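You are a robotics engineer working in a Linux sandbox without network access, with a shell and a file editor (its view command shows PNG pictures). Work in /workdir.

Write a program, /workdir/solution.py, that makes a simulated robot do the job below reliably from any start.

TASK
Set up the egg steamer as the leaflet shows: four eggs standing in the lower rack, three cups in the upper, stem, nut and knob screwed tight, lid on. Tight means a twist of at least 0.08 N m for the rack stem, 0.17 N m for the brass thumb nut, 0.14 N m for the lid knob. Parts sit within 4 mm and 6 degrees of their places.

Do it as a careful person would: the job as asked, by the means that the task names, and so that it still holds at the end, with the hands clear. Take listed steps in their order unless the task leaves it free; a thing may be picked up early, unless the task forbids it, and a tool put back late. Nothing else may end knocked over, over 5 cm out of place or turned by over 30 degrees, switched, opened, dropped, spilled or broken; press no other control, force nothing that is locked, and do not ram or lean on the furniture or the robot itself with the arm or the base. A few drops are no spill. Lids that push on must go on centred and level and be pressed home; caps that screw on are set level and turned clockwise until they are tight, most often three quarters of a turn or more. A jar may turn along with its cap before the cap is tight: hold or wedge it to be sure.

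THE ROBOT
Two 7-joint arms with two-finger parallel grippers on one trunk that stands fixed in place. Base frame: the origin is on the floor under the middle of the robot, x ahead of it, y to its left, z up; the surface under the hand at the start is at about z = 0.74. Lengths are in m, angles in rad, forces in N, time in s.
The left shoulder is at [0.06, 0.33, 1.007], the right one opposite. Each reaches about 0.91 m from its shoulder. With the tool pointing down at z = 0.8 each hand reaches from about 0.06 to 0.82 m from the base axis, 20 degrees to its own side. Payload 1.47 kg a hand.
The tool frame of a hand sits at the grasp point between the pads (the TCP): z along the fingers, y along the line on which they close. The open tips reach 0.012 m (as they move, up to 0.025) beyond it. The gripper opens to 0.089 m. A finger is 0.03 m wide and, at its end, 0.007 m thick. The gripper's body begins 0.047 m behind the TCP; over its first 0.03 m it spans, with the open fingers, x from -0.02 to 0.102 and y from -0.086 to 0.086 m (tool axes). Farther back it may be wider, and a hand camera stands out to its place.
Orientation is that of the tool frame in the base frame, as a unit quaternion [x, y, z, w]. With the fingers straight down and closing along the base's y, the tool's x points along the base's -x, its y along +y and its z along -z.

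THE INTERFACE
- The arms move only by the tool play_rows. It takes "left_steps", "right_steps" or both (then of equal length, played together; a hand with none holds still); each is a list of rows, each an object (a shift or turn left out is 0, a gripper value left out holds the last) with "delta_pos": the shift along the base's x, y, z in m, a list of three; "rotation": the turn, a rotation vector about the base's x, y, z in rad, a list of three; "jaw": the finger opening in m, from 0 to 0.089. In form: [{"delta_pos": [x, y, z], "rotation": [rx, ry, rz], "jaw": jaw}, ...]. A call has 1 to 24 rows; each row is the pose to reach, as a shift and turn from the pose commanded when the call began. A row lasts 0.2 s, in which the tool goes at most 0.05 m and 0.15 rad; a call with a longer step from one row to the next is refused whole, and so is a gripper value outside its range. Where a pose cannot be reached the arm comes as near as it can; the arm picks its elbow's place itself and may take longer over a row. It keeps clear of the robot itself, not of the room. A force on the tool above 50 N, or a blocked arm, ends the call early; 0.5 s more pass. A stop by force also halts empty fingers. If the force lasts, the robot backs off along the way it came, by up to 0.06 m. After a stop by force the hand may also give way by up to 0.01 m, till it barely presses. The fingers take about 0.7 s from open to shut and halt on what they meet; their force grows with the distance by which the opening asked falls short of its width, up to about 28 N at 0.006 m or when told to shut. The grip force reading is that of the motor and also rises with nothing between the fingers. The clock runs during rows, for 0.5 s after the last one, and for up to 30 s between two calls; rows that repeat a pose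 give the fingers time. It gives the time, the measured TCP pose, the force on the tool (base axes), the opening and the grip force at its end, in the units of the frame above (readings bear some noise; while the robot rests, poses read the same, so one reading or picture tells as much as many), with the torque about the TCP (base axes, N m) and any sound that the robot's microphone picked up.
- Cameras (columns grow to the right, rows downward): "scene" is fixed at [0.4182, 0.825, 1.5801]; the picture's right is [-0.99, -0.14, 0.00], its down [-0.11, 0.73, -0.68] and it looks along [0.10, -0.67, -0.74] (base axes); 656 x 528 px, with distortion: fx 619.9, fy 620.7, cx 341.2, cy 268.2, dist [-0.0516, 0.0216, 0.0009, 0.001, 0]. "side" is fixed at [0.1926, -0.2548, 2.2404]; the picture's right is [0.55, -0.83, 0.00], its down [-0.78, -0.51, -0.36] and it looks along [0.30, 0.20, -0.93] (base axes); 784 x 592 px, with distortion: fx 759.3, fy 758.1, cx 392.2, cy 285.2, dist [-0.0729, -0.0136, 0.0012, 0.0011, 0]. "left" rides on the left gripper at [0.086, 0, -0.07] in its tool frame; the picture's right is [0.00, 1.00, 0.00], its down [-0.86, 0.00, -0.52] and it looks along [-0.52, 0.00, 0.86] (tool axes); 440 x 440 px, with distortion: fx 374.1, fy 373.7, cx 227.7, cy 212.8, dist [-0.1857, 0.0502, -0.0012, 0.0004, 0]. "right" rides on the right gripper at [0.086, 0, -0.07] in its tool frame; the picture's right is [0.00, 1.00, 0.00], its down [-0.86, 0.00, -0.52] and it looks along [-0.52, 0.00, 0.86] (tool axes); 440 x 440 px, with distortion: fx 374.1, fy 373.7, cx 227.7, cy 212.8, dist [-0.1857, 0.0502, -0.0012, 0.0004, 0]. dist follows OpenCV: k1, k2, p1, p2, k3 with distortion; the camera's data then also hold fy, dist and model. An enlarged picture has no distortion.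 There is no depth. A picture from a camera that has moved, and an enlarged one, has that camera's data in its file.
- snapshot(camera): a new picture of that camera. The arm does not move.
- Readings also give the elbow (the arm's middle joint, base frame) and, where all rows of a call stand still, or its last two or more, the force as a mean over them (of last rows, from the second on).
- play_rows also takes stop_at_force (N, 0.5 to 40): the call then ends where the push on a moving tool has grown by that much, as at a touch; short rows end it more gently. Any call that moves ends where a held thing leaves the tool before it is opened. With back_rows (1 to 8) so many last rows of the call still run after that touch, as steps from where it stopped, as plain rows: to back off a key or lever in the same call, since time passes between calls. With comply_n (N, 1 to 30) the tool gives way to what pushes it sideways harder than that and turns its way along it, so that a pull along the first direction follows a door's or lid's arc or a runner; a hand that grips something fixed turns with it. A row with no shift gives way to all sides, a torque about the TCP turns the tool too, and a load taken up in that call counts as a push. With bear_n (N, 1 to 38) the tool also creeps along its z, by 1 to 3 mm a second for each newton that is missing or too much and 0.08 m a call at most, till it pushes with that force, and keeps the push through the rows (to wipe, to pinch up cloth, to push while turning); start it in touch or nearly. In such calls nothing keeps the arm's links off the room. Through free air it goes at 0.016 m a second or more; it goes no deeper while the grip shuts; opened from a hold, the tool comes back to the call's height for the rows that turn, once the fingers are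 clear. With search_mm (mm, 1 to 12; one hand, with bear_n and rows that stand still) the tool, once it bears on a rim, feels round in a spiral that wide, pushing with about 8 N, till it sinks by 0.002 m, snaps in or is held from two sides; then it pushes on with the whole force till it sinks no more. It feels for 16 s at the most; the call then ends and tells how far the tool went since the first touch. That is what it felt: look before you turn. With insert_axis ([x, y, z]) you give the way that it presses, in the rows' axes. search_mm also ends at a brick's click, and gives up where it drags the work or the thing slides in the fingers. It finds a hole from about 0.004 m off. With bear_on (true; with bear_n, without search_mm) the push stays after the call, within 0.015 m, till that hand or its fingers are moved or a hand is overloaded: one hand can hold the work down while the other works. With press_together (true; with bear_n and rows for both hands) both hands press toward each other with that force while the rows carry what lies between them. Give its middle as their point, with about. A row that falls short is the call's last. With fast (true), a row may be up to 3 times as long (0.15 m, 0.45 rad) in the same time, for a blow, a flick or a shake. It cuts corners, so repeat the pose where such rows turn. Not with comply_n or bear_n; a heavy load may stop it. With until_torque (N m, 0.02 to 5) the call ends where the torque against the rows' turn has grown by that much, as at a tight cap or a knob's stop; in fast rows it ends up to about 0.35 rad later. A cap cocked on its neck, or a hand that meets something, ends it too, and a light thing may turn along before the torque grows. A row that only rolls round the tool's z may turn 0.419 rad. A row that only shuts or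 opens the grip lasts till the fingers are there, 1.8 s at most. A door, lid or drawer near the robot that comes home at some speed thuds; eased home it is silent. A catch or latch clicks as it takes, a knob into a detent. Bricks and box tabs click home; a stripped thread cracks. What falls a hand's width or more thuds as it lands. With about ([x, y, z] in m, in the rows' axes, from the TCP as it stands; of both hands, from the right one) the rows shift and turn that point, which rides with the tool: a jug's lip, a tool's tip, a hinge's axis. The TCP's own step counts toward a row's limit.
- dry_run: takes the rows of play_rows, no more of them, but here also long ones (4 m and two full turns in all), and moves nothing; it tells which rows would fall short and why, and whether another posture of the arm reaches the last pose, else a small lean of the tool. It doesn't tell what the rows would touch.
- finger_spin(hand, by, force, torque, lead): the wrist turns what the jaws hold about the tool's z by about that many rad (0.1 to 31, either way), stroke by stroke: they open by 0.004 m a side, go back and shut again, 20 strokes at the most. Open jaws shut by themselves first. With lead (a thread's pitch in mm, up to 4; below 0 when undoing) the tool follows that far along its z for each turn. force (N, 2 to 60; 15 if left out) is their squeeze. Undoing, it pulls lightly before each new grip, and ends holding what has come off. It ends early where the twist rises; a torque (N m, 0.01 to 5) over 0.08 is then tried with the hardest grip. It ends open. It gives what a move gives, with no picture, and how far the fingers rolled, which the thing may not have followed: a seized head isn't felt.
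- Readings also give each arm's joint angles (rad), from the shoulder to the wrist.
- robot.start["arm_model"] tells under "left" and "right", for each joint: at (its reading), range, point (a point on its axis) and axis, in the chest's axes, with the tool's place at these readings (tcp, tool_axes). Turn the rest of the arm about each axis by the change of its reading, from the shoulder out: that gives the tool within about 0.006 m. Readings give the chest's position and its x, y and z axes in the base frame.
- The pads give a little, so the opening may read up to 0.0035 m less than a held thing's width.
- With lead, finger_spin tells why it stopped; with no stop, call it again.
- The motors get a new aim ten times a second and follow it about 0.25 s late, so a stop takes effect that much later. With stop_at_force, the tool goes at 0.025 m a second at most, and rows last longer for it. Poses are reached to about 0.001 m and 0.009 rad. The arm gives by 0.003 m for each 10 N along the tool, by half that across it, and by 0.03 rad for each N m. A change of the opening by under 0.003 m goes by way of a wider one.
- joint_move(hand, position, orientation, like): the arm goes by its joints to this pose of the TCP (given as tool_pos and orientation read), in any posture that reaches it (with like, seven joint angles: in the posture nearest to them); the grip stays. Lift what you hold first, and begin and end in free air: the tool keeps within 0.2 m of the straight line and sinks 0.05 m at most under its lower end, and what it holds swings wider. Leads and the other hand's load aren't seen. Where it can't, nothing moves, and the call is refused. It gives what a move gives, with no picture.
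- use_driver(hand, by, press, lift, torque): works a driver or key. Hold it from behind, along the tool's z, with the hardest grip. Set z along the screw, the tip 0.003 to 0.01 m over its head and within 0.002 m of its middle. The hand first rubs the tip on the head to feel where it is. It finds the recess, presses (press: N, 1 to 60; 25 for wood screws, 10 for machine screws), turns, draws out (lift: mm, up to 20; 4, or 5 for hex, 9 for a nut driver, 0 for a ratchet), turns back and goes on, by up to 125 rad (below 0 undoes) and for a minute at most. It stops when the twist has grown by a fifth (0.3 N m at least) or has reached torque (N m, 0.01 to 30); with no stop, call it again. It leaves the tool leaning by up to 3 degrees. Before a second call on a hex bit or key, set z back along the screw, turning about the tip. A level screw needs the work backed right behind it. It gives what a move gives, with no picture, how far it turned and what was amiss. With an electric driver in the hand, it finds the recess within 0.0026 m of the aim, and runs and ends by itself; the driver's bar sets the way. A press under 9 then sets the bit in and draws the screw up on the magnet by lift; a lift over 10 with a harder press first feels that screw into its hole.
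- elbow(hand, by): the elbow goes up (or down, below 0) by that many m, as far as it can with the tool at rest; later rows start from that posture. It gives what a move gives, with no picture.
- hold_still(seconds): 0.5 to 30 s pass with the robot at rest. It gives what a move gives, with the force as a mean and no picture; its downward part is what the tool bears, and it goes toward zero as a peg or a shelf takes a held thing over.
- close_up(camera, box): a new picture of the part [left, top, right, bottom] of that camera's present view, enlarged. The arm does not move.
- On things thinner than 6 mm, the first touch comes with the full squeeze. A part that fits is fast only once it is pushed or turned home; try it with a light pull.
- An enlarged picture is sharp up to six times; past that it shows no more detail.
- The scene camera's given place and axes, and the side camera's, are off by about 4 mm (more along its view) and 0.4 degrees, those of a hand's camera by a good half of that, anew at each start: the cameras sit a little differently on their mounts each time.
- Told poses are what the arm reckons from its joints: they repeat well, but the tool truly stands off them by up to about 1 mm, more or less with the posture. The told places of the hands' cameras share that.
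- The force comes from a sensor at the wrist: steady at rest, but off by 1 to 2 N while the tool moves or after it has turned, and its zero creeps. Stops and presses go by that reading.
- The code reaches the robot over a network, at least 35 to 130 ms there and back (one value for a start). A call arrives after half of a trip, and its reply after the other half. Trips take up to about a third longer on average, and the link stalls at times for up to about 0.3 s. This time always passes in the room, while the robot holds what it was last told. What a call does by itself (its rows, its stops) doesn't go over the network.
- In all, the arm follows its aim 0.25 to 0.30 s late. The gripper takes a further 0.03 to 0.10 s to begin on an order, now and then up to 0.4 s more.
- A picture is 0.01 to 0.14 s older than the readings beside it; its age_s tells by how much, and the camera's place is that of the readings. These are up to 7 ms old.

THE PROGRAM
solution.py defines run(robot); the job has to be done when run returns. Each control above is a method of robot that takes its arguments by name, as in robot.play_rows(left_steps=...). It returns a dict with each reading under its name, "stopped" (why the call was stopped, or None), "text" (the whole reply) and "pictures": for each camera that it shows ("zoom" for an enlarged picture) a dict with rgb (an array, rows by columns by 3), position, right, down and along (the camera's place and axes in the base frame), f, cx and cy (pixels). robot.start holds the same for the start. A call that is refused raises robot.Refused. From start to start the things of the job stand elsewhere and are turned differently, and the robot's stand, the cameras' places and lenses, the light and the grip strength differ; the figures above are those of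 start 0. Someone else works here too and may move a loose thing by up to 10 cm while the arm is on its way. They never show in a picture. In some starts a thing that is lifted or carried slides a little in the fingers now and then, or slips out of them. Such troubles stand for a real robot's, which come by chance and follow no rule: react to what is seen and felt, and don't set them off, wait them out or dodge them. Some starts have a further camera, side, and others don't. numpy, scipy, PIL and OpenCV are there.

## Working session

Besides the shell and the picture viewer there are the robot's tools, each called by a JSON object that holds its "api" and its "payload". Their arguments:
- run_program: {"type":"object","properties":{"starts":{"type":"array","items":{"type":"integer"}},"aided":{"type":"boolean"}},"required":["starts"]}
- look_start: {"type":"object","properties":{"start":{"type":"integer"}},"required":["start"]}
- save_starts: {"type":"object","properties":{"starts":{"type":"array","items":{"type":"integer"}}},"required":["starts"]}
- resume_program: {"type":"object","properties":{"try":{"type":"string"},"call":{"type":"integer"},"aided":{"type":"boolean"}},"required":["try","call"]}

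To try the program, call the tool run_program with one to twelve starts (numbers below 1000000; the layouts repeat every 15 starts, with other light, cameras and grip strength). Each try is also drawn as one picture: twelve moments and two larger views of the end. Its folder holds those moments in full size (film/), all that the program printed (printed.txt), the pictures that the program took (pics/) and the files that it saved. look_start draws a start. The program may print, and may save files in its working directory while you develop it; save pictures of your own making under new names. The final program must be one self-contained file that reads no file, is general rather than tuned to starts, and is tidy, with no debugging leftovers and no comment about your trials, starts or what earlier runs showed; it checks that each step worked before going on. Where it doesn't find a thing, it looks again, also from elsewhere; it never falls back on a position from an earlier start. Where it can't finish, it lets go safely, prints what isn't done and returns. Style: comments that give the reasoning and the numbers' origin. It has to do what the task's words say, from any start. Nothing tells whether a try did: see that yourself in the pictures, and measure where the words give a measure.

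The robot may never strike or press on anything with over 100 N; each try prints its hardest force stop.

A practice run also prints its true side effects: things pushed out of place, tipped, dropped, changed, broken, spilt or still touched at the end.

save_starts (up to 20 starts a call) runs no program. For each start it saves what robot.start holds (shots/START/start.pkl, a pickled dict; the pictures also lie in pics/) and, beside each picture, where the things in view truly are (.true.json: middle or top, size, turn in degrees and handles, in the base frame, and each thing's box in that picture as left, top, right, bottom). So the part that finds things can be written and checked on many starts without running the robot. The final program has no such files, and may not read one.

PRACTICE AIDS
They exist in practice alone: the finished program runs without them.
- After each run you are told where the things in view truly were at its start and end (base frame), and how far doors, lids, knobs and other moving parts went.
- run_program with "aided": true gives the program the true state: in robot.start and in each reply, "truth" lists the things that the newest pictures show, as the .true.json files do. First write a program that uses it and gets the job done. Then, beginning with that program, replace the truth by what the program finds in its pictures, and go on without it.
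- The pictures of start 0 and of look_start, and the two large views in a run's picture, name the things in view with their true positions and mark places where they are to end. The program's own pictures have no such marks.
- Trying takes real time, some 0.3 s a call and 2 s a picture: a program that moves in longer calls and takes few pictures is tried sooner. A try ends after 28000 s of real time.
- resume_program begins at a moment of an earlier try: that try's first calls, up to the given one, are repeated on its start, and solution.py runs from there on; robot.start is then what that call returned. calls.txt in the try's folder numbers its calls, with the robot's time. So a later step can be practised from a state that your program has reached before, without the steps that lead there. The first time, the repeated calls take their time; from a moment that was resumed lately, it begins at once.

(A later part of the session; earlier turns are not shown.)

View /tmp/m_scene.png

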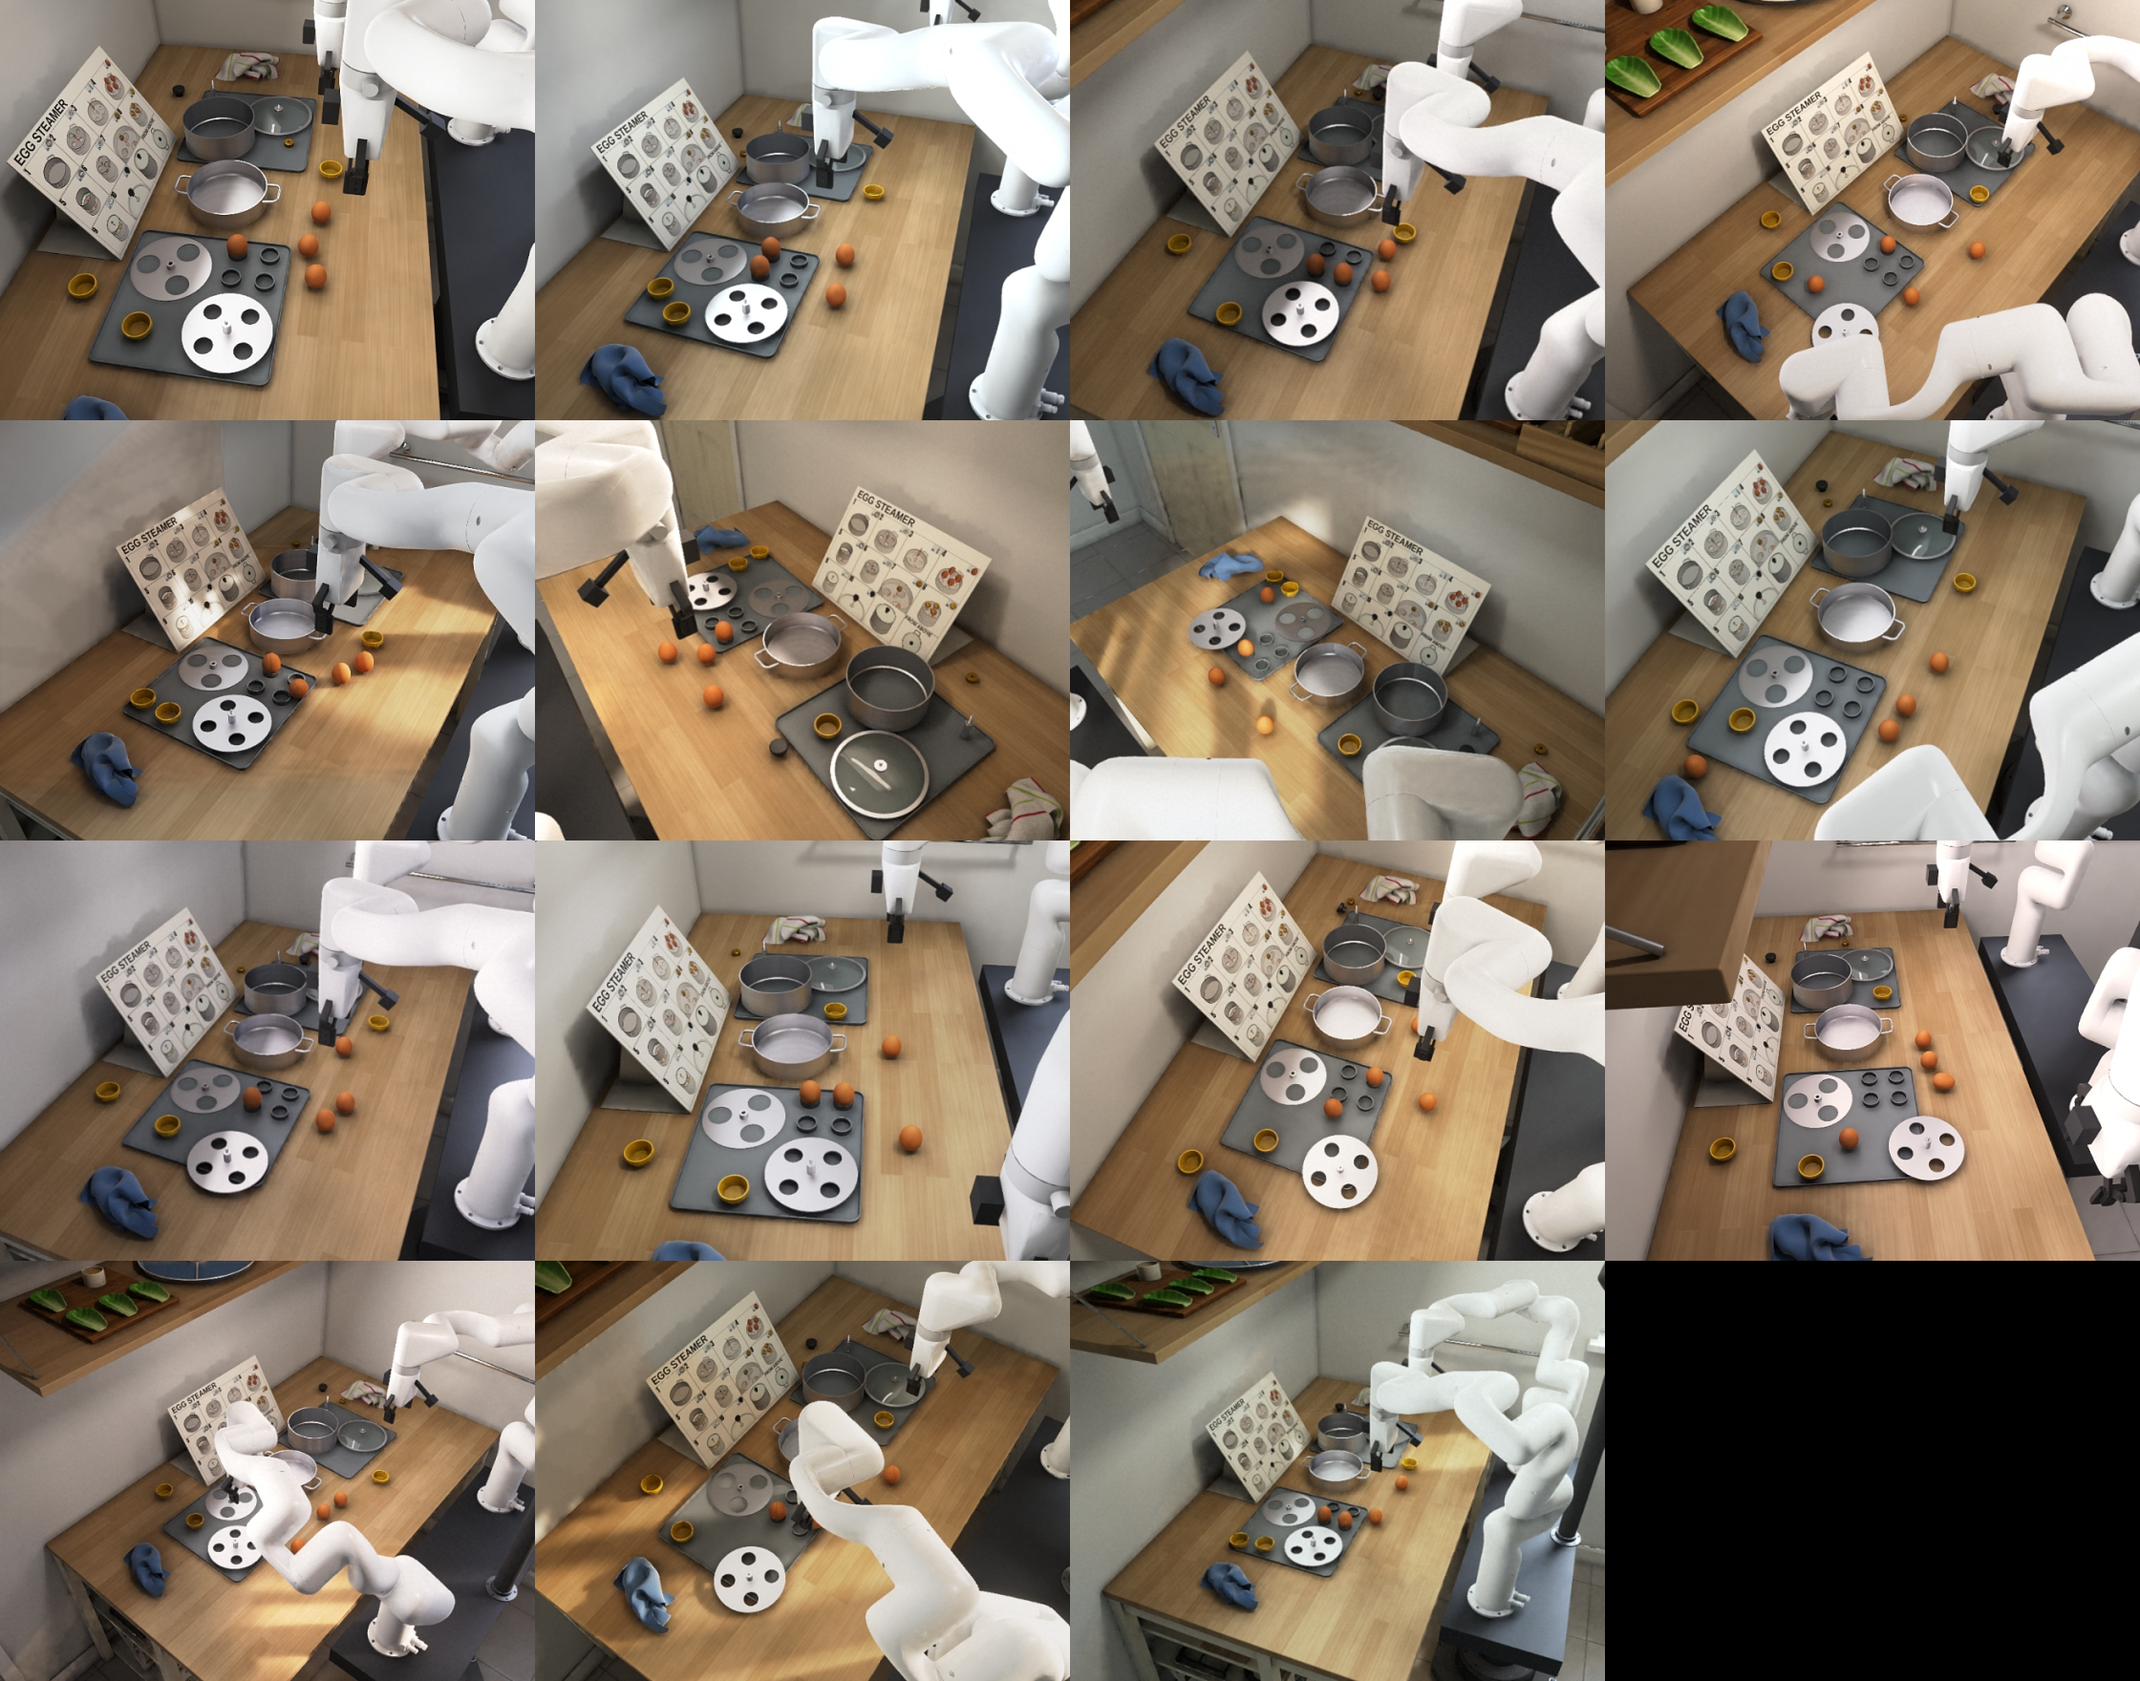

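View /tmp/m_side.png

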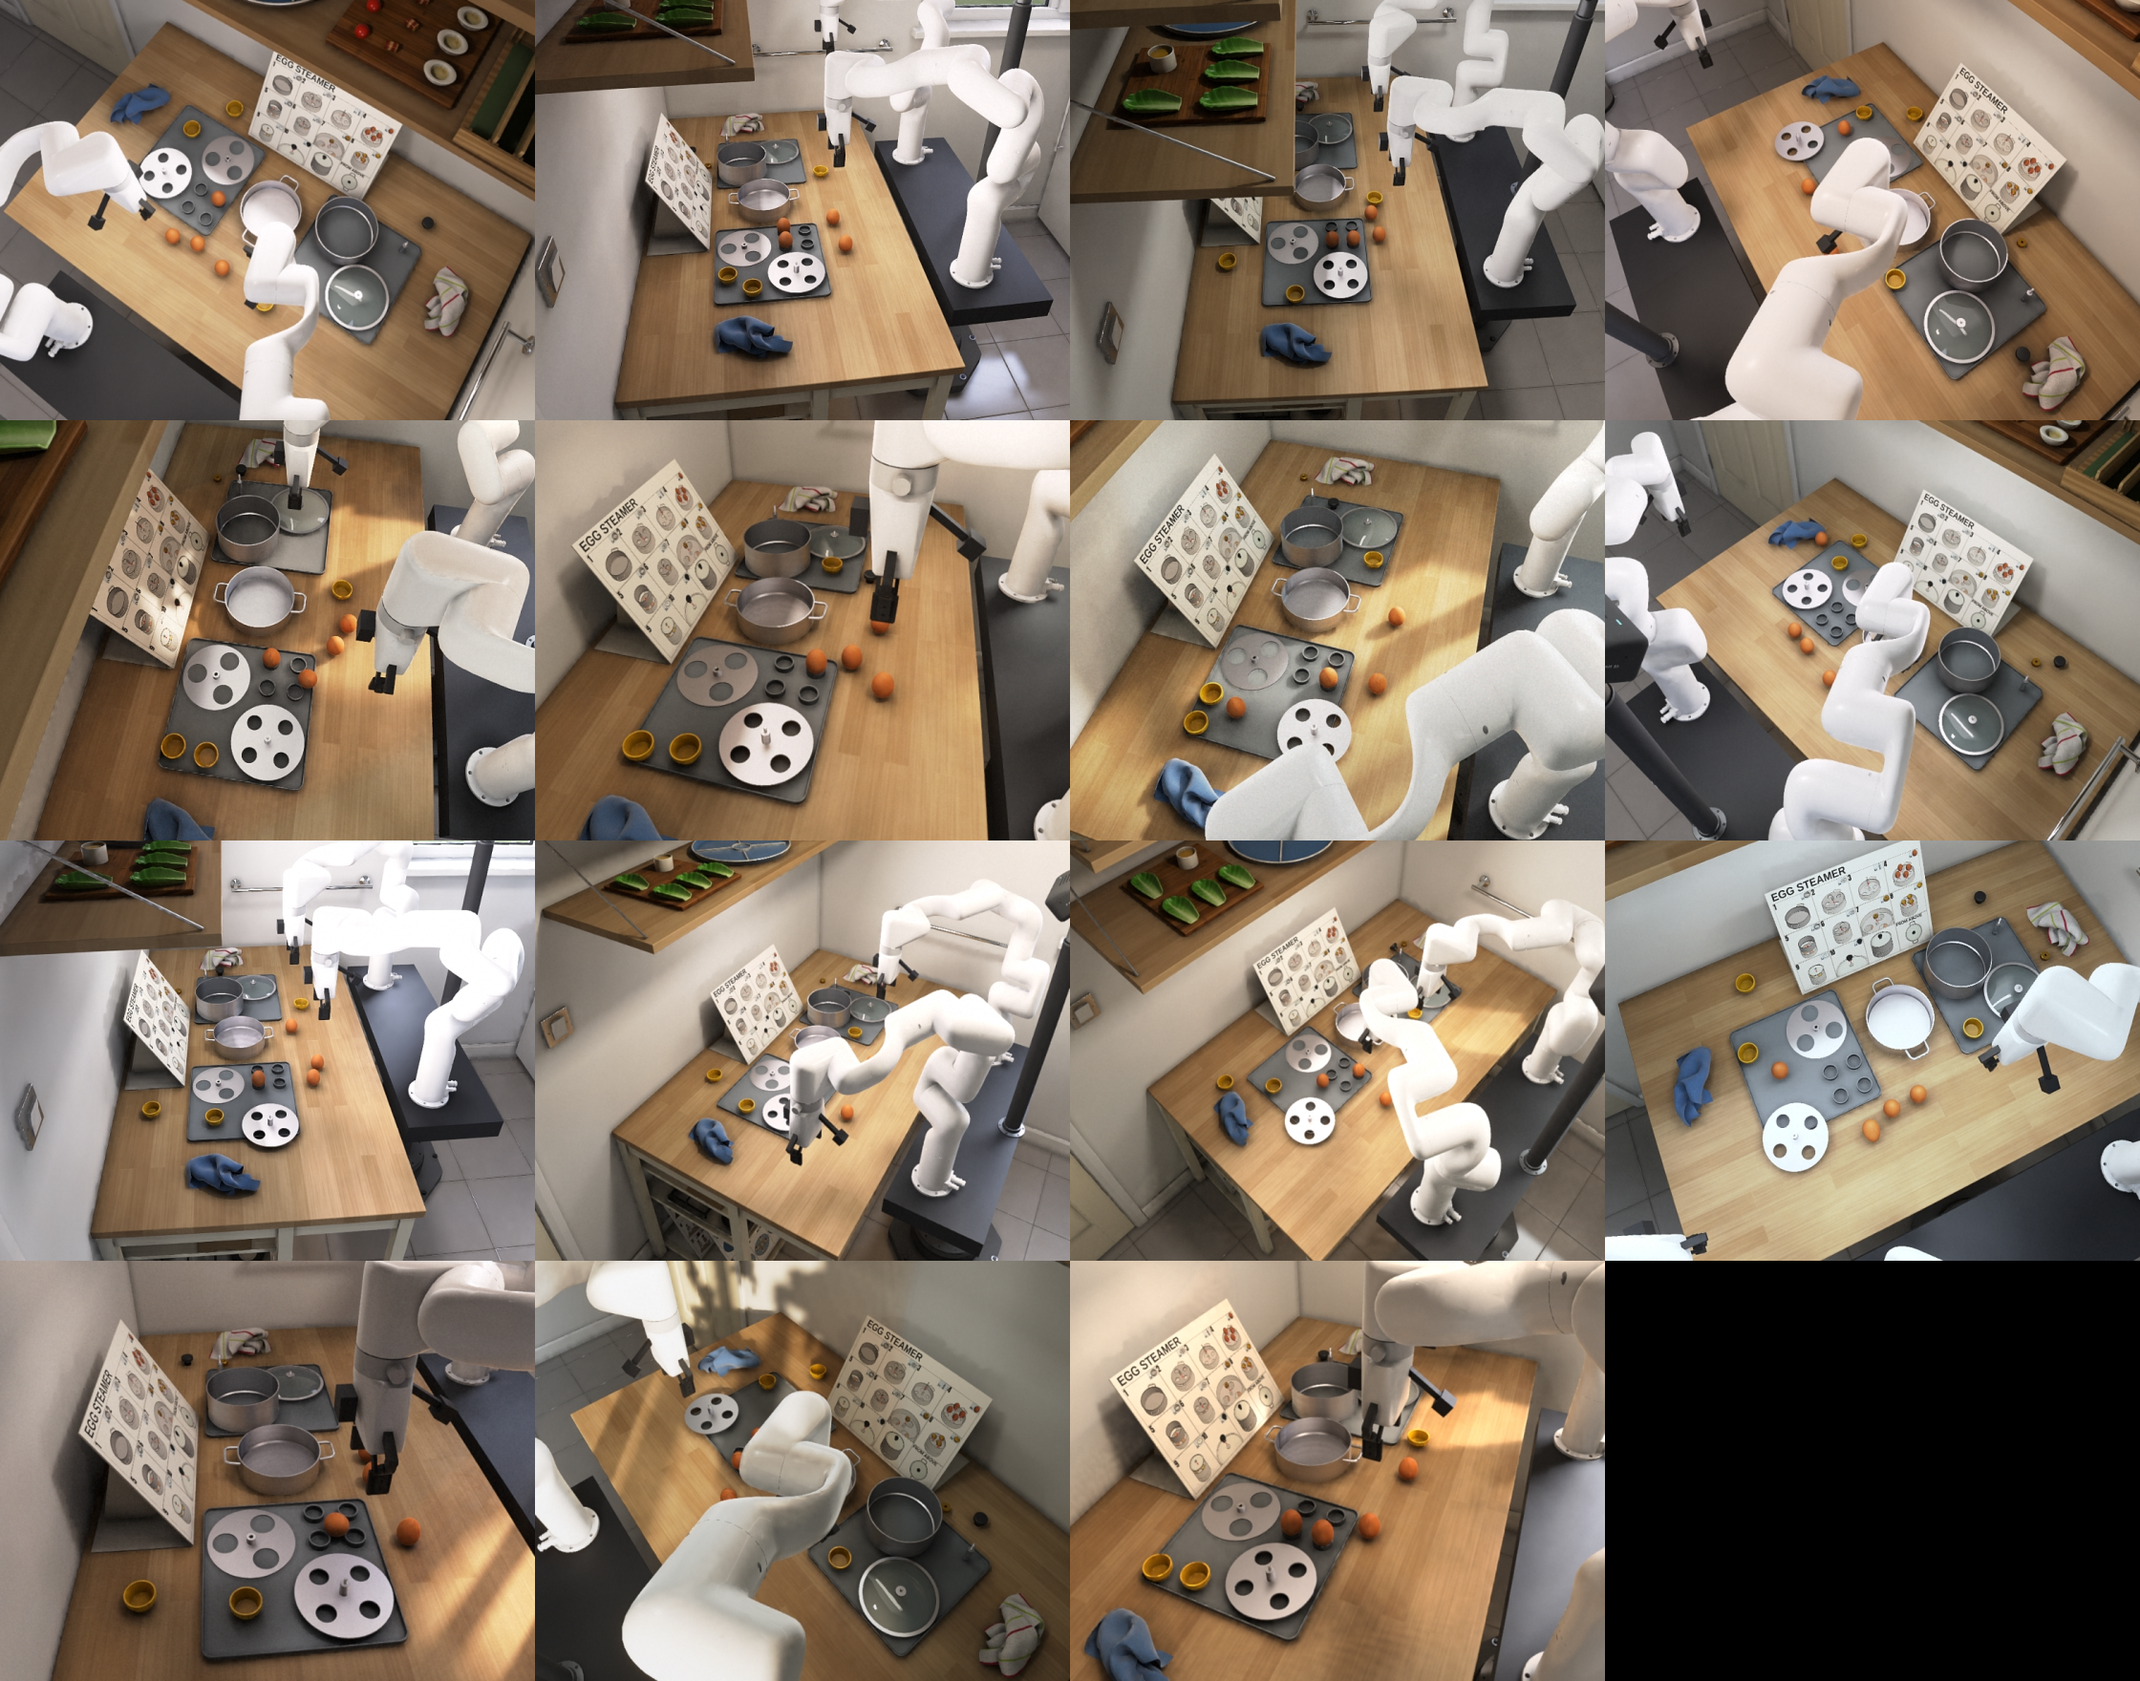

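```bash
cd /workdir; python3 -c "
import json,glob
for i in range(6,15):
    T={}
    for c in ['scene','side','left','right']:
        try: d=json.load(open(f'shots/{i}/pics/000_{c}.true.json'))
        except: continue
        for t in d['things']:
            k=(t['name'],tuple(t['centre']))
            if k not in T or 'size' in t: T[k]=t
    print('---',i)
    print('; '.join(f\"{t['name'].split()[-1]} {t['centre']} {t.get('yaw')} {t.get('tilt') or ''}\" + (str({a:b for a,b in t.items() if a not in ('name','centre','size','yaw','tilt','foot_top_z','box')}) if 'size' not in t else '') for k,t in sorted(T.items())))
"
cat > solution.py <<'E'
import numpy as np, cv2
def run(robot):
    print([a for a in dir(robot) if not a.startswith('_')])
    r=robot.close_up(camera='side',box=[370,70,590,280])
    print(r['text'])
    print({k:(v if k!='rgb' else v.shape) for k,v in r['pictures']['zoom'].items()})
    print(r.keys())
    cv2.imwrite('leaf.png',r['pictures']['zoom']['rgb'][:,:,::-1])
    r=robot.play_rows(right_steps=[{'delta_pos':[0.02,0,0]}])
    print(r['text'],r.keys(),r['pictures'].keys())
    r=robot.close_up(camera='right',box=[0,0,440,440])
    print({k:(v if k!='rgb' else v.shape) for k,v in r['pictures']['zoom'].items()})
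    r=robot.dry_run(right_steps=[{'delta_pos':[0.45,-0.3,-0.2]},{'delta_pos':[0.55,-0.3,-0.2]}])
    print(r)
E
```

```text
--- 6
napkin [0.715, 0.505, 0.762] None {'corners': [[0.613, 0.533, 0.767], [0.796, 0.431, 0.744], [0.801, 0.525, 0.745], [0.63, 0.552, 0.75]], 'top_z': 0.806, 'own_corners': [[0.704, 0.551, 0.741], [0.613, 0.533, 0.767], [0.66, 0.467, 0.741], [0.794, 0.515, 0.771]], 'lies_open': 0.25}; nut [0.844, -0.583, 0.746] 68.0 ; egg [0.412, -0.073, 0.768] -26.0 ; egg [0.413, 0.136, 0.768] -8.0 ; egg [0.528, 0.158, 0.775] -90.0 ; egg [0.708, 0.291, 0.772] -80.0 ; rack [0.724, 0.146, 0.752] -90.0 ; rack [0.519, 0.292, 0.769] 94.0 ; lid [0.574, -0.398, 0.765] -91.0 ; knob [0.702, -0.465, 0.757] -91.0 ; cup [0.52, -0.258, 0.756] 41.0 ; cup [0.78, 0.271, 0.756] 82.0 ; cup [0.782, 0.349, 0.756] 77.0 ; stem [0.765, -0.444, 0.782] -91.0 ; pot [0.632, -0.069, 0.766] -90.0 ; ring [0.711, -0.275, 0.783] -91.0 
--- 7
nut [0.881, -0.335, 0.746] -4.0 ; egg [0.396, 0.074, 0.768] -66.0 ; egg [0.423, 0.207, 0.768] 85.0 ; egg [0.434, 0.277, 0.768] -123.0 ; egg [0.757, 0.504, 0.768] 82.0 ; rack [0.724, 0.242, 0.752] -90.0 ; rack [0.576, 0.378, 0.769] -90.0 ; lid [0.583, -0.312, 0.765] -90.0 ; tray [0.65, -0.25, 0.747] -90.0 ; knob [0.926, -0.388, 0.753] -70.0 ; cup [0.42, -0.185, 0.752] -10.0 ; cup [0.725, 0.376, 0.756] -110.0 ; cup [0.85, 0.406, 0.752] 32.0 ; stem [0.775, -0.355, 0.782] -90.0 ; pot [0.62, 0.03, 0.766] -96.0 ; ring [0.718, -0.187, 0.783] -90.0 
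--- 8
nut [0.889, -0.313, 0.746] 136.0 ; egg [0.395, 0.182, 0.768] 76.0 ; egg [0.42, 0.253, 0.768] 13.0 ; egg [0.46, -0.021, 0.768] 89.0 ; egg [0.596, 0.254, 0.775] -90.0 ; rack [0.724, 0.242, 0.752] -90.0 ; rack [0.572, 0.433, 0.769] -178.0 ; lid [0.583, -0.312, 0.765] -90.0 ; tray [0.65, -0.25, 0.747] -90.0 ; knob [0.718, -0.439, 0.753] 81.0 ; cup [0.405, -0.171, 0.752] 93.0 ; cup [0.735, 0.396, 0.756] -34.0 ; cup [0.926, 0.348, 0.752] -61.0 ; stem [0.775, -0.355, 0.782] -90.0 ; pot [0.65, 0.03, 0.766] -90.0 ; ring [0.718, -0.187, 0.783] -90.0 
--- 9
nut [0.87, -0.46, 0.746] 13.0 ; egg [0.396, 0.237, 0.768] 116.0 ; egg [0.428, -0.036, 0.768] 114.0 ; egg [0.528, 0.136, 0.775] -90.0 ; egg [0.596, 0.136, 0.775] -90.0 ; rack [0.724, 0.192, 0.752] -90.0 ; rack [0.576, 0.328, 0.769] -90.0 ; lid [0.583, -0.362, 0.765] -90.0 ; tray [0.65, -0.3, 0.747] -90.0 ; knob [0.717, -0.396, 0.757] -35.0 ; cup [0.563, -0.169, 0.756] -54.0 ; cup [0.706, 0.38, 0.756] -90.0 ; cup [0.898, 0.313, 0.752] 57.0 ; stem [0.775, -0.405, 0.782] -90.0 ; pot [0.65, -0.02, 0.766] -90.0 ; ring [0.718, -0.237, 0.783] -90.0 
--- 10
nut [0.821, -0.498, 0.746] -14.0 ; egg [0.387, 0.156, 0.768] 177.0 ; egg [0.468, -0.059, 0.768] -155.0 ; egg [0.528, 0.136, 0.775] -90.0 ; egg [0.593, 0.252, 0.772] -16.0 ; rack [0.724, 0.192, 0.752] -90.0 ; rack [0.524, 0.385, 0.768] 177.0 2; lid [0.577, -0.354, 0.765] -91.0 ; tray [0.645, -0.293, 0.747] -91.0 ; knob [0.832, -0.444, 0.755] 0.0 65; cup [0.545, -0.211, 0.756] -25.0 ; cup [0.706, 0.38, 0.756] -90.0 ; cup [0.843, 0.484, 0.752] 2.0 ; stem [0.769, -0.4, 0.782] -91.0 ; pot [0.657, -0.018, 0.766] -92.0 ; ring [0.714, -0.231, 0.783] -91.0 
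--- 11
nut [0.646, -0.452, 0.746] 158.0 ; egg [0.413, 0.219, 0.761] -84.0 100; egg [0.441, 0.149, 0.768] 1.0 ; egg [0.445, 0.072, 0.768] 56.0 ; egg [0.651, 0.374, 0.772] -114.0 ; rack [0.724, 0.242, 0.752] -90.0 ; rack [0.481, 0.399, 0.768] -118.0 2; lid [0.583, -0.312, 0.765] -90.0 ; knob [0.895, -0.371, 0.753] -164.0 ; cup [0.539, -0.143, 0.756] -38.0 ; cup [0.732, 0.435, 0.756] 65.0 ; cup [0.928, 0.375, 0.752] 161.0 ; stem [0.775, -0.355, 0.782] -90.0 ; pot [0.643, 0.028, 0.766] -88.0 ; ring [0.718, -0.187, 0.783] -90.0 
--- 12
nut [0.766, -0.448, 0.746] -19.0 ; egg [0.429, 0.264, 0.768] 140.0 ; egg [0.447, 0.02, 0.768] 52.0 ; egg [0.456, 0.099, 0.768] 174.0 ; egg [0.561, 0.236, 0.768] 177.0 55; rack [0.724, 0.242, 0.752] -90.0 ; rack [0.576, 0.378, 0.769] -90.0 ; lid [0.583, -0.312, 0.765] -90.0 ; tray [0.65, 0.31, 0.748] -90.0 ; knob [0.874, -0.463, 0.753] -89.0 ; cup [0.407, -0.159, 0.752] 125.0 ; cup [0.741, 0.386, 0.756] 38.0 ; cup [0.918, 0.355, 0.752] 106.0 ; stem [0.775, -0.355, 0.782] -90.0 ; pot [0.65, 0.03, 0.766] -90.0 ; ring [0.718, -0.187, 0.783] -90.0 
--- 13
nut [0.848, -0.232, 0.746] 74.0 ; egg [0.419, 0.143, 0.768] 30.0 ; egg [0.421, -0.007, 0.768] 2.0 ; egg [0.506, 0.22, 0.772] 100.0 ; egg [0.596, 0.254, 0.775] -90.0 ; rack [0.724, 0.242, 0.752] -90.0 ; rack [0.544, 0.434, 0.768] 176.0 2; lid [0.583, -0.312, 0.765] -90.0 ; tray [0.65, -0.25, 0.747] -90.0 ; knob [0.885, -0.315, 0.753] 49.0 ; cup [0.533, -0.163, 0.756] -26.0 ; cup [0.756, 0.43, 0.756] 81.0 ; cup [0.918, 0.368, 0.752] -80.0 ; stem [0.775, -0.355, 0.782] -90.0 ; pot [0.643, 0.031, 0.766] -92.0 ; ring [0.718, -0.187, 0.783] -90.0 
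--- 14
nut [0.745, -0.362, 0.75] 54.0 ; egg [0.428, -0.047, 0.768] -163.0 ; egg [0.451, 0.146, 0.768] -91.0 ; egg [0.528, 0.204, 0.775] -90.0 ; egg [0.596, 0.204, 0.775] -90.0 ; rack [0.724, 0.192, 0.752] -90.0 ; rack [0.576, 0.328, 0.769] -90.0 ; lid [0.583, -0.362, 0.765] -90.0 ; tray [0.65, 0.26, 0.748] -90.0 ; knob [0.825, -0.467, 0.753] 118.0 ; cup [0.439, -0.175, 0.752] -156.0 ; cup [0.706, 0.38, 0.756] -90.0 ; cup [0.783, 0.393, 0.756] 136.0 ; stem [0.775, -0.405, 0.782] -90.0 ; pot [0.656, -0.029, 0.766] -89.0 ; ring [0.718, -0.237, 0.783] -90.0 
```

{"api": "run_program", "payload": {"starts": [0]}}

```text
start 0: the program ran to its end; ended at 1 s after 4 calls; force stops 0; side effects: none; picture: runs/002_start0/film.png
truly, at the start (base frame, m): steamer pot middle [0.65, 0.03, 0.766], turned -90.0 degrees; egg rack middle [0.576, 0.378, 0.769], turned -90.0 degrees; steamer ring middle [0.718, -0.187, 0.783], turned -90.0 degrees; cup rack middle [0.724, 0.242, 0.752], turned -90.0 degrees; glass steamer lid middle [0.583, -0.312, 0.765], turned -90.0 degrees; brown hen egg middle [0.434, 0.058, 0.768], turned 13.0 degrees; brown hen egg middle [0.428, 0.235, 0.768], turned 85.0 degrees; brown hen egg middle [0.451, 0.159, 0.768], turned 83.0 degrees; brown hen egg middle [0.596, 0.186, 0.775], turned -90.0 degrees; poaching cup middle [0.741, 0.395, 0.756], turned -119.0 degrees; poaching cup middle [0.878, 0.323, 0.752], turned 100.0 degrees; poaching cup middle [0.424, -0.097, 0.752], turned -93.0 degrees; rack stem middle [0.775, -0.355, 0.782], turned -90.0 degrees; brass thumb nut middle [0.538, -0.193, 0.75], turned 4.0 degrees; lid knob middle [0.888, -0.384, 0.753], turned 107.0 degrees; grey lid tray middle [0.65, -0.25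, 0.747], turned -90.0 degrees
truly, at the end (base frame, m): steamer pot middle [0.65, 0.03, 0.766], turned -90.0 degrees; egg rack middle [0.576, 0.378, 0.769], turned -90.0 degrees; steamer ring middle [0.718, -0.187, 0.783], turned -90.0 degrees; cup rack middle [0.724, 0.242, 0.752], turned -90.0 degrees; glass steamer lid middle [0.583, -0.312, 0.765], turned -90.0 degrees; brown hen egg middle [0.434, 0.058, 0.768], turned 13.0 degrees; brown hen egg middle [0.428, 0.235, 0.768], turned 85.0 degrees; brown hen egg middle [0.451, 0.159, 0.768], turned 83.0 degrees; brown hen egg middle [0.596, 0.186, 0.775], turned -90.0 degrees; poaching cup middle [0.741, 0.395, 0.756], turned -119.0 degrees; poaching cup middle [0.878, 0.323, 0.752], turned 100.0 degrees; poaching cup middle [0.424, -0.097, 0.752], turned -93.0 degrees; rack stem middle [0.775, -0.355, 0.782], turned -90.0 degrees; brass thumb nut middle [0.538, -0.193, 0.75], turned 4.0 degrees; lid knob middle [0.888, -0.384, 0.753], turned 107.0 degrees; grey lid tray middle [0.65, -0.25, 0.747], turned -90.0 degrees
['Refused', 'start']
2.78 times; it has an f, cx and cy of its own
{'position': array([ 0.1926, -0.2548,  2.2404]), 'right': array([ 0.5521, -0.8338,  0.    ]), 'down': array([-0.7772, -0.5147, -0.3621]), 'along': array([ 0.3019,  0.1999, -0.9321]), 'f': 2107.6, 'cx': 145.5, 'cy': 605.7, 'age_s': 0.021, 'rgb': (591, 784, 3)}
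dict_keys(['stopped', 'text', '2.78 times; it has an f, cx and cy of its own', 'pictures'])
t: 1.0
left_tool_pos: [0.3849, 0.2563, 1.0893]
left_orientation: [0.001, 1.0, 0.0, 0.0]
left_force: [0.0, 0.1, -0.1]
left_ft_torque: [-0.01, 0.0, 0.0]
left_gripper_width: 0.0889
left_gripper_force: 0.1
left_joint angles: [1.314, -0.745, -0.717, 2.121, -0.463, 1.623, -2.426]
left_elbow: [0.0499, 0.5031, 1.2491]
right_tool_pos: [0.4694, -0.1099, 1.0094]
right_orientation: [0.0, 1.0, 0.0, 0.0]
right_force: [0.0, 0.3, 0.0]
right_ft_torque: [-0.05, -0.02, 0.0]
right_gripper_width: 0.0889
right_gripper_force: 0.1
right_joint angles: [0.552, -0.042, -0.058, 1.965, -0.002, 1.216, -2.648]
right_elbow: [0.0959, -0.312, 1.302]
right joints allow a turn about the tool's z of: [5.585, -0.349]
chest position: [0.0001, 0.0002, 1.0071]
chest axes: [[1.0, 0.0, -0.0001], [0.0, 1.0, 0.0], [0.0001, 0.0, 1.0]] dict_keys(['stopped', 'text', 't', 'left_tool_pos', 'left_orientation', 'left_force', 'left_ft_torque', 'left_gripper_width', 'left_gripper_force', 'left_joint angles', 'left_elbow', 'right_tool_pos', 'right_orientation', 'right_force', 'right_ft_torque', 'right_gripper_width', 'right_gripper_force', 'right_joint angles', 'right_elbow', "right joints allow a turn about the tool's z of", 'chest position', 'chest axes', 'pictures']) dict_keys([])
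{'position': array([ 0.384 , -0.1098,  1.0788]), 'right': array([-6.e-04,  1.e+00,  0.e+00]), 'down': array([8.552e-01, 5.000e-04, 5.182e-01]), 'along': array([ 5.182e-01,  3.000e-04, -8.552e-01]), 'f': 324.2, 'cx': 228.8, 'cy': 210.8, 'age_s': 0.014, 'rgb': (440, 440, 3)}
{'stopped': None, 'text': 'right hand would fall short: row 1, 2 (row 1: joint 7 at its end (1 is at the shoulder); short by 0.185 m and 0.0 rad; no clear posture reaches the last pose from here)', 'right hand would fall short': 'row 1, 2 (row 1: joint 7 at its end (1 is at the shoulder); short by 0.185 m and 0.0 rad; no clear posture reaches the last pose from here)', 'pictures': {}}
```

```bash
cd /workdir; ls -R runs/002_start0 | head -40; cat runs/002_start0/calls.txt
```

```text
runs/002_start0:
calls.txt
film
film.png
leaf.png
pics
printed.txt
solution.py

runs/002_start0/film:
00_0s.png
01_0s.png
02_0s.png
03_0s.png
04_0s.png
05_0s.png
06_1s.png
07_1s.png
08_1s.png
09_1s.png
10_1s.png
11_1s.png

runs/002_start0/pics:
000_left.json
000_left.png
000_right.json
000_right.png
000_scene.json
000_scene.png
000_side.json
000_side.png
001_zoom.json
001_zoom.png
003_zoom.json
003_zoom.png
1 0.1 s close_up
2 1.0 s play_rows
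3 1.1 s close_up
4 1.2 s dry_run
```

View /workdir/runs/002_start0/leaf.png

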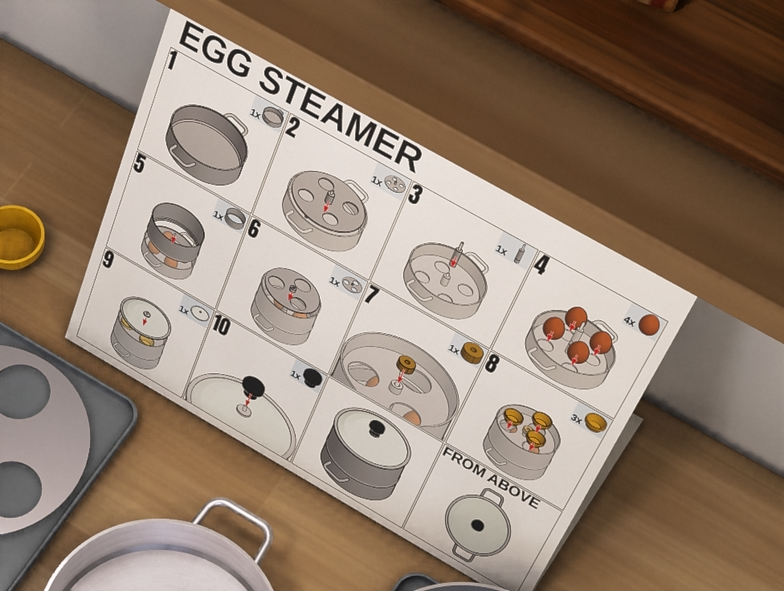

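```bash
mkdir -p /workdir/dev && cd /workdir
cat > dev/base0.py <<'E'
import numpy as np, cv2, pickle
from scipy.spatial.transform import Rotation as Rot
def tool_R(yaw, lean=0.0):
    """tool x points along heading yaw; lean tips fingers toward the heading"""
    return Rot.from_euler('z',yaw).as_matrix() @ Rot.from_euler('y',-lean).as_matrix() @ np.diag([1.,-1,-1])
class B:
    def __init__(s,robot):
        s.r=robot; s.last=robot.start; s.pics=[]
    def pose(s,h): return np.array(s.last[h+'_tool_pos']), Rot.from_quat(s.last[h+'_orientation']).as_matrix()
    def up(s,r):
        if 'left_tool_pos' in r: s.last=r
        return r
    def jm(s,h,p,R,like=None):
        kw={} if like is None else {'like':list(like)}
        r=s.up(s.r.joint_move(hand=h,position=list(map(float,p)),orientation=Rot.from_matrix(R).as_quat().tolist(),**kw))
        print('jm',h,r['t'],r['stopped'],r[h+'_tool_pos'],r[h+'_joint angles'])
        return r
    def go(s,h,p,R=None,jaw=None,step=0.04,**kw):
        p0,R0=s.pose(h); R=R0 if R is None else R
        d=np.array(p)-p0; w=Rot.from_matrix(R@R0.T).as_rotvec()
        n=max(1,int(np.ceil(max(np.linalg.norm(d)/step,np.linalg.norm(w)/0.14))))
        rows=[dict(delta_pos=(d*k/n).tolist(),rotation=(w*k/n).tolist(),**({} if jaw is None else {'jaw':jaw})) for k in range(1,n+1)]
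        r=s.up(s.r.play_rows(**{h+'_steps':rows},**kw))
        print('go',h,r['t'],r['stopped'],r[h+'_tool_pos'],r[h+'_joint angles'],r[h+'_force'])
        return r
    def shot(s,cam,name,box=None):
        r=s.r.snapshot(camera=cam) if box is None else s.r.close_up(camera=cam,box=[int(b) for b in box])
        p=r['pictures'][cam if box is None else 'zoom']
        pickle.dump((p,{k:v for k,v in s.last.items() if k!='pictures'}),open(name+'.pkl','wb'))
        cv2.imwrite(name+'.png',p['rgb'][:,:,::-1])
        return p
def project(c,P):
    P=np.atleast_2d(P)-c['position']
    z=P@c['along']; x=P@c['right']/z; y=P@c['down']/z
    if c.get('dist') is not None:
        k1,k2,p1,p2,k3=c['dist']; r2=x*x+y*y; g=1+k1*r2+k2*r2*r2+k3*r2**3
        x,y=x*g+2*p1*x*y+p2*(r2+2*x*x), y*g+p1*(r2+2*y*y)+2*p2*x*y
    return np.stack([c['f']*x+c['cx'],c.get('fy',c['f'])*y+c['cy']],1)
def handcam(robot,b,h):
    p,R=b.pose(h); c=dict(robot.start['pictures'][h])
    c['position']=p+R@[0.086,0,-0.07]; c['right']=R@[0,1,0]; c['down']=R@[-0.8554,0,-0.518]; c['along']=R@[-0.518,0,0.8554]
    return c
def zoom_on(robot,b,h,P,rad,name):
    c=handcam(robot,b,h) if h in('left','right') else robot.start['pictures'][h]
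    u=project(c,P)[0]; r=rad*c['f']/np.linalg.norm(np.array(P)-c['position'])
    H,W=c['rgb'].shape[:2]
    return b.shot(h,name,[max(0,u[0]-r),max(0,u[1]-r),min(W,u[0]+r),min(H,u[1]+r)])
E
cat dev/base0.py > solution.py; cat >> solution.py <<'E'
def run(robot):
    b=B(robot)
    # leaflet tiles from the side camera
    for i,(x,y) in enumerate([(385,70),(470,100),(370,140),(455,185)]):
        b.shot('side',f'leaf{i}',[x,y,x+130,y+98])
    def look(h,P,az,el,d,rad,name):
        # camera at azimuth az (seen from the thing), elevation el, distance d
        lean=np.radians(90-el)-np.arcsin(0.518)
        R=tool_R(az,-lean)
        C=np.array(P)+d*np.array([np.cos(az)*np.cos(np.radians(el)),np.sin(az)*np.cos(np.radians(el)),np.sin(np.radians(el))])
        p=C-R@[0.086,0,-0.07]
        try:
            b.jm(h,p,R)
        except robot.Refused as e:
            print(name,'refused',e); return
        for k,rr in enumerate(rad): zoom_on(robot,b,h,P,rr,f'{name}_{k}')
    look('left',[0.576,0.378,0.775],np.radians(150),25,0.32,[0.1,0.03],'erack_low')
    look('left',[0.576,0.378,0.775],np.radians(150),70,0.3,[0.1,0.03],'erack_top')
    look('left',[0.724,0.242,0.752],np.radians(150),65,0.3,[0.1,0.03],'crack_top')
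    look('left',[0.724,0.242,0.752],np.radians(150),35,0.35,[0.1,0.03],'crack_low')
    look('left',[0.741,0.395,0.756],np.radians(150),35,0.35,[0.04],'cup_low')
    look('left',[0.596,0.186,0.77],np.radians(150),35,0.35,[0.05],'egg_low')
    look('right',[0.775,-0.355,0.782],np.radians(-140),35,0.33,[0.05],'stem_low')
    look('right',[0.888,-0.384,0.753],np.radians(-140),35,0.35,[0.03],'knob_low')
    look('right',[0.583,-0.312,0.775],np.radians(-140),25,0.33,[0.1,0.03],'lid_low')
    look('right',[0.538,-0.193,0.75],np.radians(150),40,0.33,[0.025],'nut_low')
    look('right',[0.718,-0.187,0.783],np.radians(-160),50,0.35,[0.11],'ring_low')
    look('right',[0.65,0.03,0.766],np.radians(-160),45,0.35,[0.13],'pot_low')
E
```

```text
(no output)
```

{"api": "run_program", "payload": {"starts": [0]}}

```text
start 0: the program ran to its end; ended at 38 s after 33 calls; force stops 0; side effects: none; picture: runs/003_start0/film.png
truly, at the start (base frame, m): steamer pot middle [0.65, 0.03, 0.766], turned -90.0 degrees; egg rack middle [0.576, 0.378, 0.769], turned -90.0 degrees; steamer ring middle [0.718, -0.187, 0.783], turned -90.0 degrees; cup rack middle [0.724, 0.242, 0.752], turned -90.0 degrees; glass steamer lid middle [0.583, -0.312, 0.765], turned -90.0 degrees; brown hen egg middle [0.434, 0.058, 0.768], turned 13.0 degrees; brown hen egg middle [0.428, 0.235, 0.768], turned 85.0 degrees; brown hen egg middle [0.451, 0.159, 0.768], turned 83.0 degrees; brown hen egg middle [0.596, 0.186, 0.775], turned -90.0 degrees; poaching cup middle [0.741, 0.395, 0.756], turned -119.0 degrees; poaching cup middle [0.878, 0.323, 0.752], turned 100.0 degrees; poaching cup middle [0.424, -0.097, 0.752], turned -93.0 degrees; rack stem middle [0.775, -0.355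, 0.782], turned -90.0 degrees; brass thumb nut middle [0.538, -0.193, 0.75], turned 4.0 degrees; lid knob middle [0.888, -0.384, 0.753], turned 107.0 degrees; grey lid tray middle [0.65, -0.25, 0.747], turned -90.0 degrees
truly, at the end (base frame, m): steamer pot middle [0.65, 0.03, 0.766], turned -90.0 degrees; egg rack middle [0.576, 0.378, 0.769], turned -90.0 degrees; steamer ring middle [0.718, -0.187, 0.783], turned -90.0 degrees; cup rack middle [0.724, 0.242, 0.752], turned -90.0 degrees; glass steamer lid middle [0.583, -0.312, 0.765], turned -90.0 degrees; brown hen egg middle [0.434, 0.058, 0.768], turned 13.0 degrees; brown hen egg middle [0.428, 0.235, 0.768], turned 85.0 degrees; brown hen egg middle [0.451, 0.159, 0.768], turned 83.0 degrees; brown hen egg middle [0.596, 0.186, 0.775], turned -90.0 degrees; poaching cup middle [0.741, 0.395, 0.756], turned -119.0 degrees; poaching cup middle [0.878, 0.323, 0.752], turned 100.0 degrees; poaching cup middle [0.424, -0.097, 0.752], turned -93.0 degrees; rack stem middle [0.775, -0.355, 0.782], turned -90.0 degrees; brass thumb nut middle [0.538, -0.193, 0.75], turned 4.0 degrees; lid knob middle [0.888, -0.384, 0.753], turned 107.0 degrees; grey egg tray middle [0.65, 0.31, 0.748], turned -90.0 degrees
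jm left 5.7 None [0.4205, 0.468, 0.9] [-0.712, -0.321, 0.143, 2.672, 0.932, 0.723, 1.344]
jm left 8.2 None [0.5488, 0.3939, 0.9716] [0.377, 0.229, -0.503, 1.756, -0.014, 1.34, 2.498]
jm left 10.1 None [0.6815, 0.2659, 0.9448] [0.483, 0.754, -0.623, 1.126, 0.356, 1.477, 2.546]
jm left 12.5 None [0.5682, 0.3319, 0.9235] [-0.04, -0.014, -0.014, 2.311, 0.442, 0.532, 2.218]
jm left 14.1 None [0.5853, 0.4852, 0.9272] [-0.384, 0.145, 0.005, 2.077, 0.499, 0.717, 1.895]
jm left 16.6 None [0.4411, 0.2762, 0.9408] [-0.119, -0.503, 0.202, 2.707, 0.492, 0.606, 2.332]
jm right 22.5 None [0.6501, -0.4601, 0.9415] [0.112, 0.365, -0.501, 1.768, 0.674, 0.941, 1.723]
jm right 24.1 None [0.7503, -0.4999, 0.9251] [-0.389, 0.737, 0.079, 1.199, 0.358, 1.018, 1.948]
jm right 26.7 None [0.438, -0.4329, 0.904] [-0.564, -0.284, 0.077, 2.627, 0.881, 0.763, 1.311]
jm right 30.9 None [0.4087, -0.1187, 0.9233] [1.218, -0.258, -0.52, 2.447, -0.571, 0.89, -1.559]
jm right 36.3 None [0.597, -0.2309, 0.9952] [1.386, 0.784, -1.623, 1.789, 0.895, 1.337, 2.396]
jm right 38.0 None [0.5113, -0.02, 0.9657] [1.876, 1.038, -1.728, 1.909, 1.121, 1.309, 2.714]
```

```bash
cd /workdir; cat > dev/mont.py <<'E'
import sys,cv2,numpy as np,os
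def mont(files,out,cols,size=None,label=True):
    ims=[]
    for f in files:
        im=cv2.imread(f) if isinstance(f,str) else f
        if size:
            s=size/max(im.shape[:2]); im=cv2.resize(im,None,fx=s,fy=s,interpolation=cv2.INTER_AREA if s<1 else cv2.INTER_CUBIC)
        if label and isinstance(f,str): cv2.putText(im,os.path.basename(f)[:-4],(3,14),0,0.5,(0,255,0),1,cv2.LINE_AA)
        ims.append(im)
    H=max(i.shape[0] for i in ims); W=max(i.shape[1] for i in ims)
    rows=-(-len(ims)//cols); M=np.zeros((rows*H,cols*W,3),np.uint8)
    for k,im in enumerate(ims): M[k//cols*H:k//cols*H+im.shape[0],k%cols*W:k%cols*W+im.shape[1]]=im
    cv2.imwrite(out,M)
if __name__=='__main__':
    mont(sys.argv[4:],sys.argv[1],int(sys.argv[2]),int(sys.argv[3]) or None)
E
cd runs/003_start0; python3 ../../dev/mont.py /tmp/a.png 4 440 *_low_?.png *_top_?.png; python3 ../../dev/mont.py /tmp/b.png 2 0 leaf?.png
```

```text
(no output)
```

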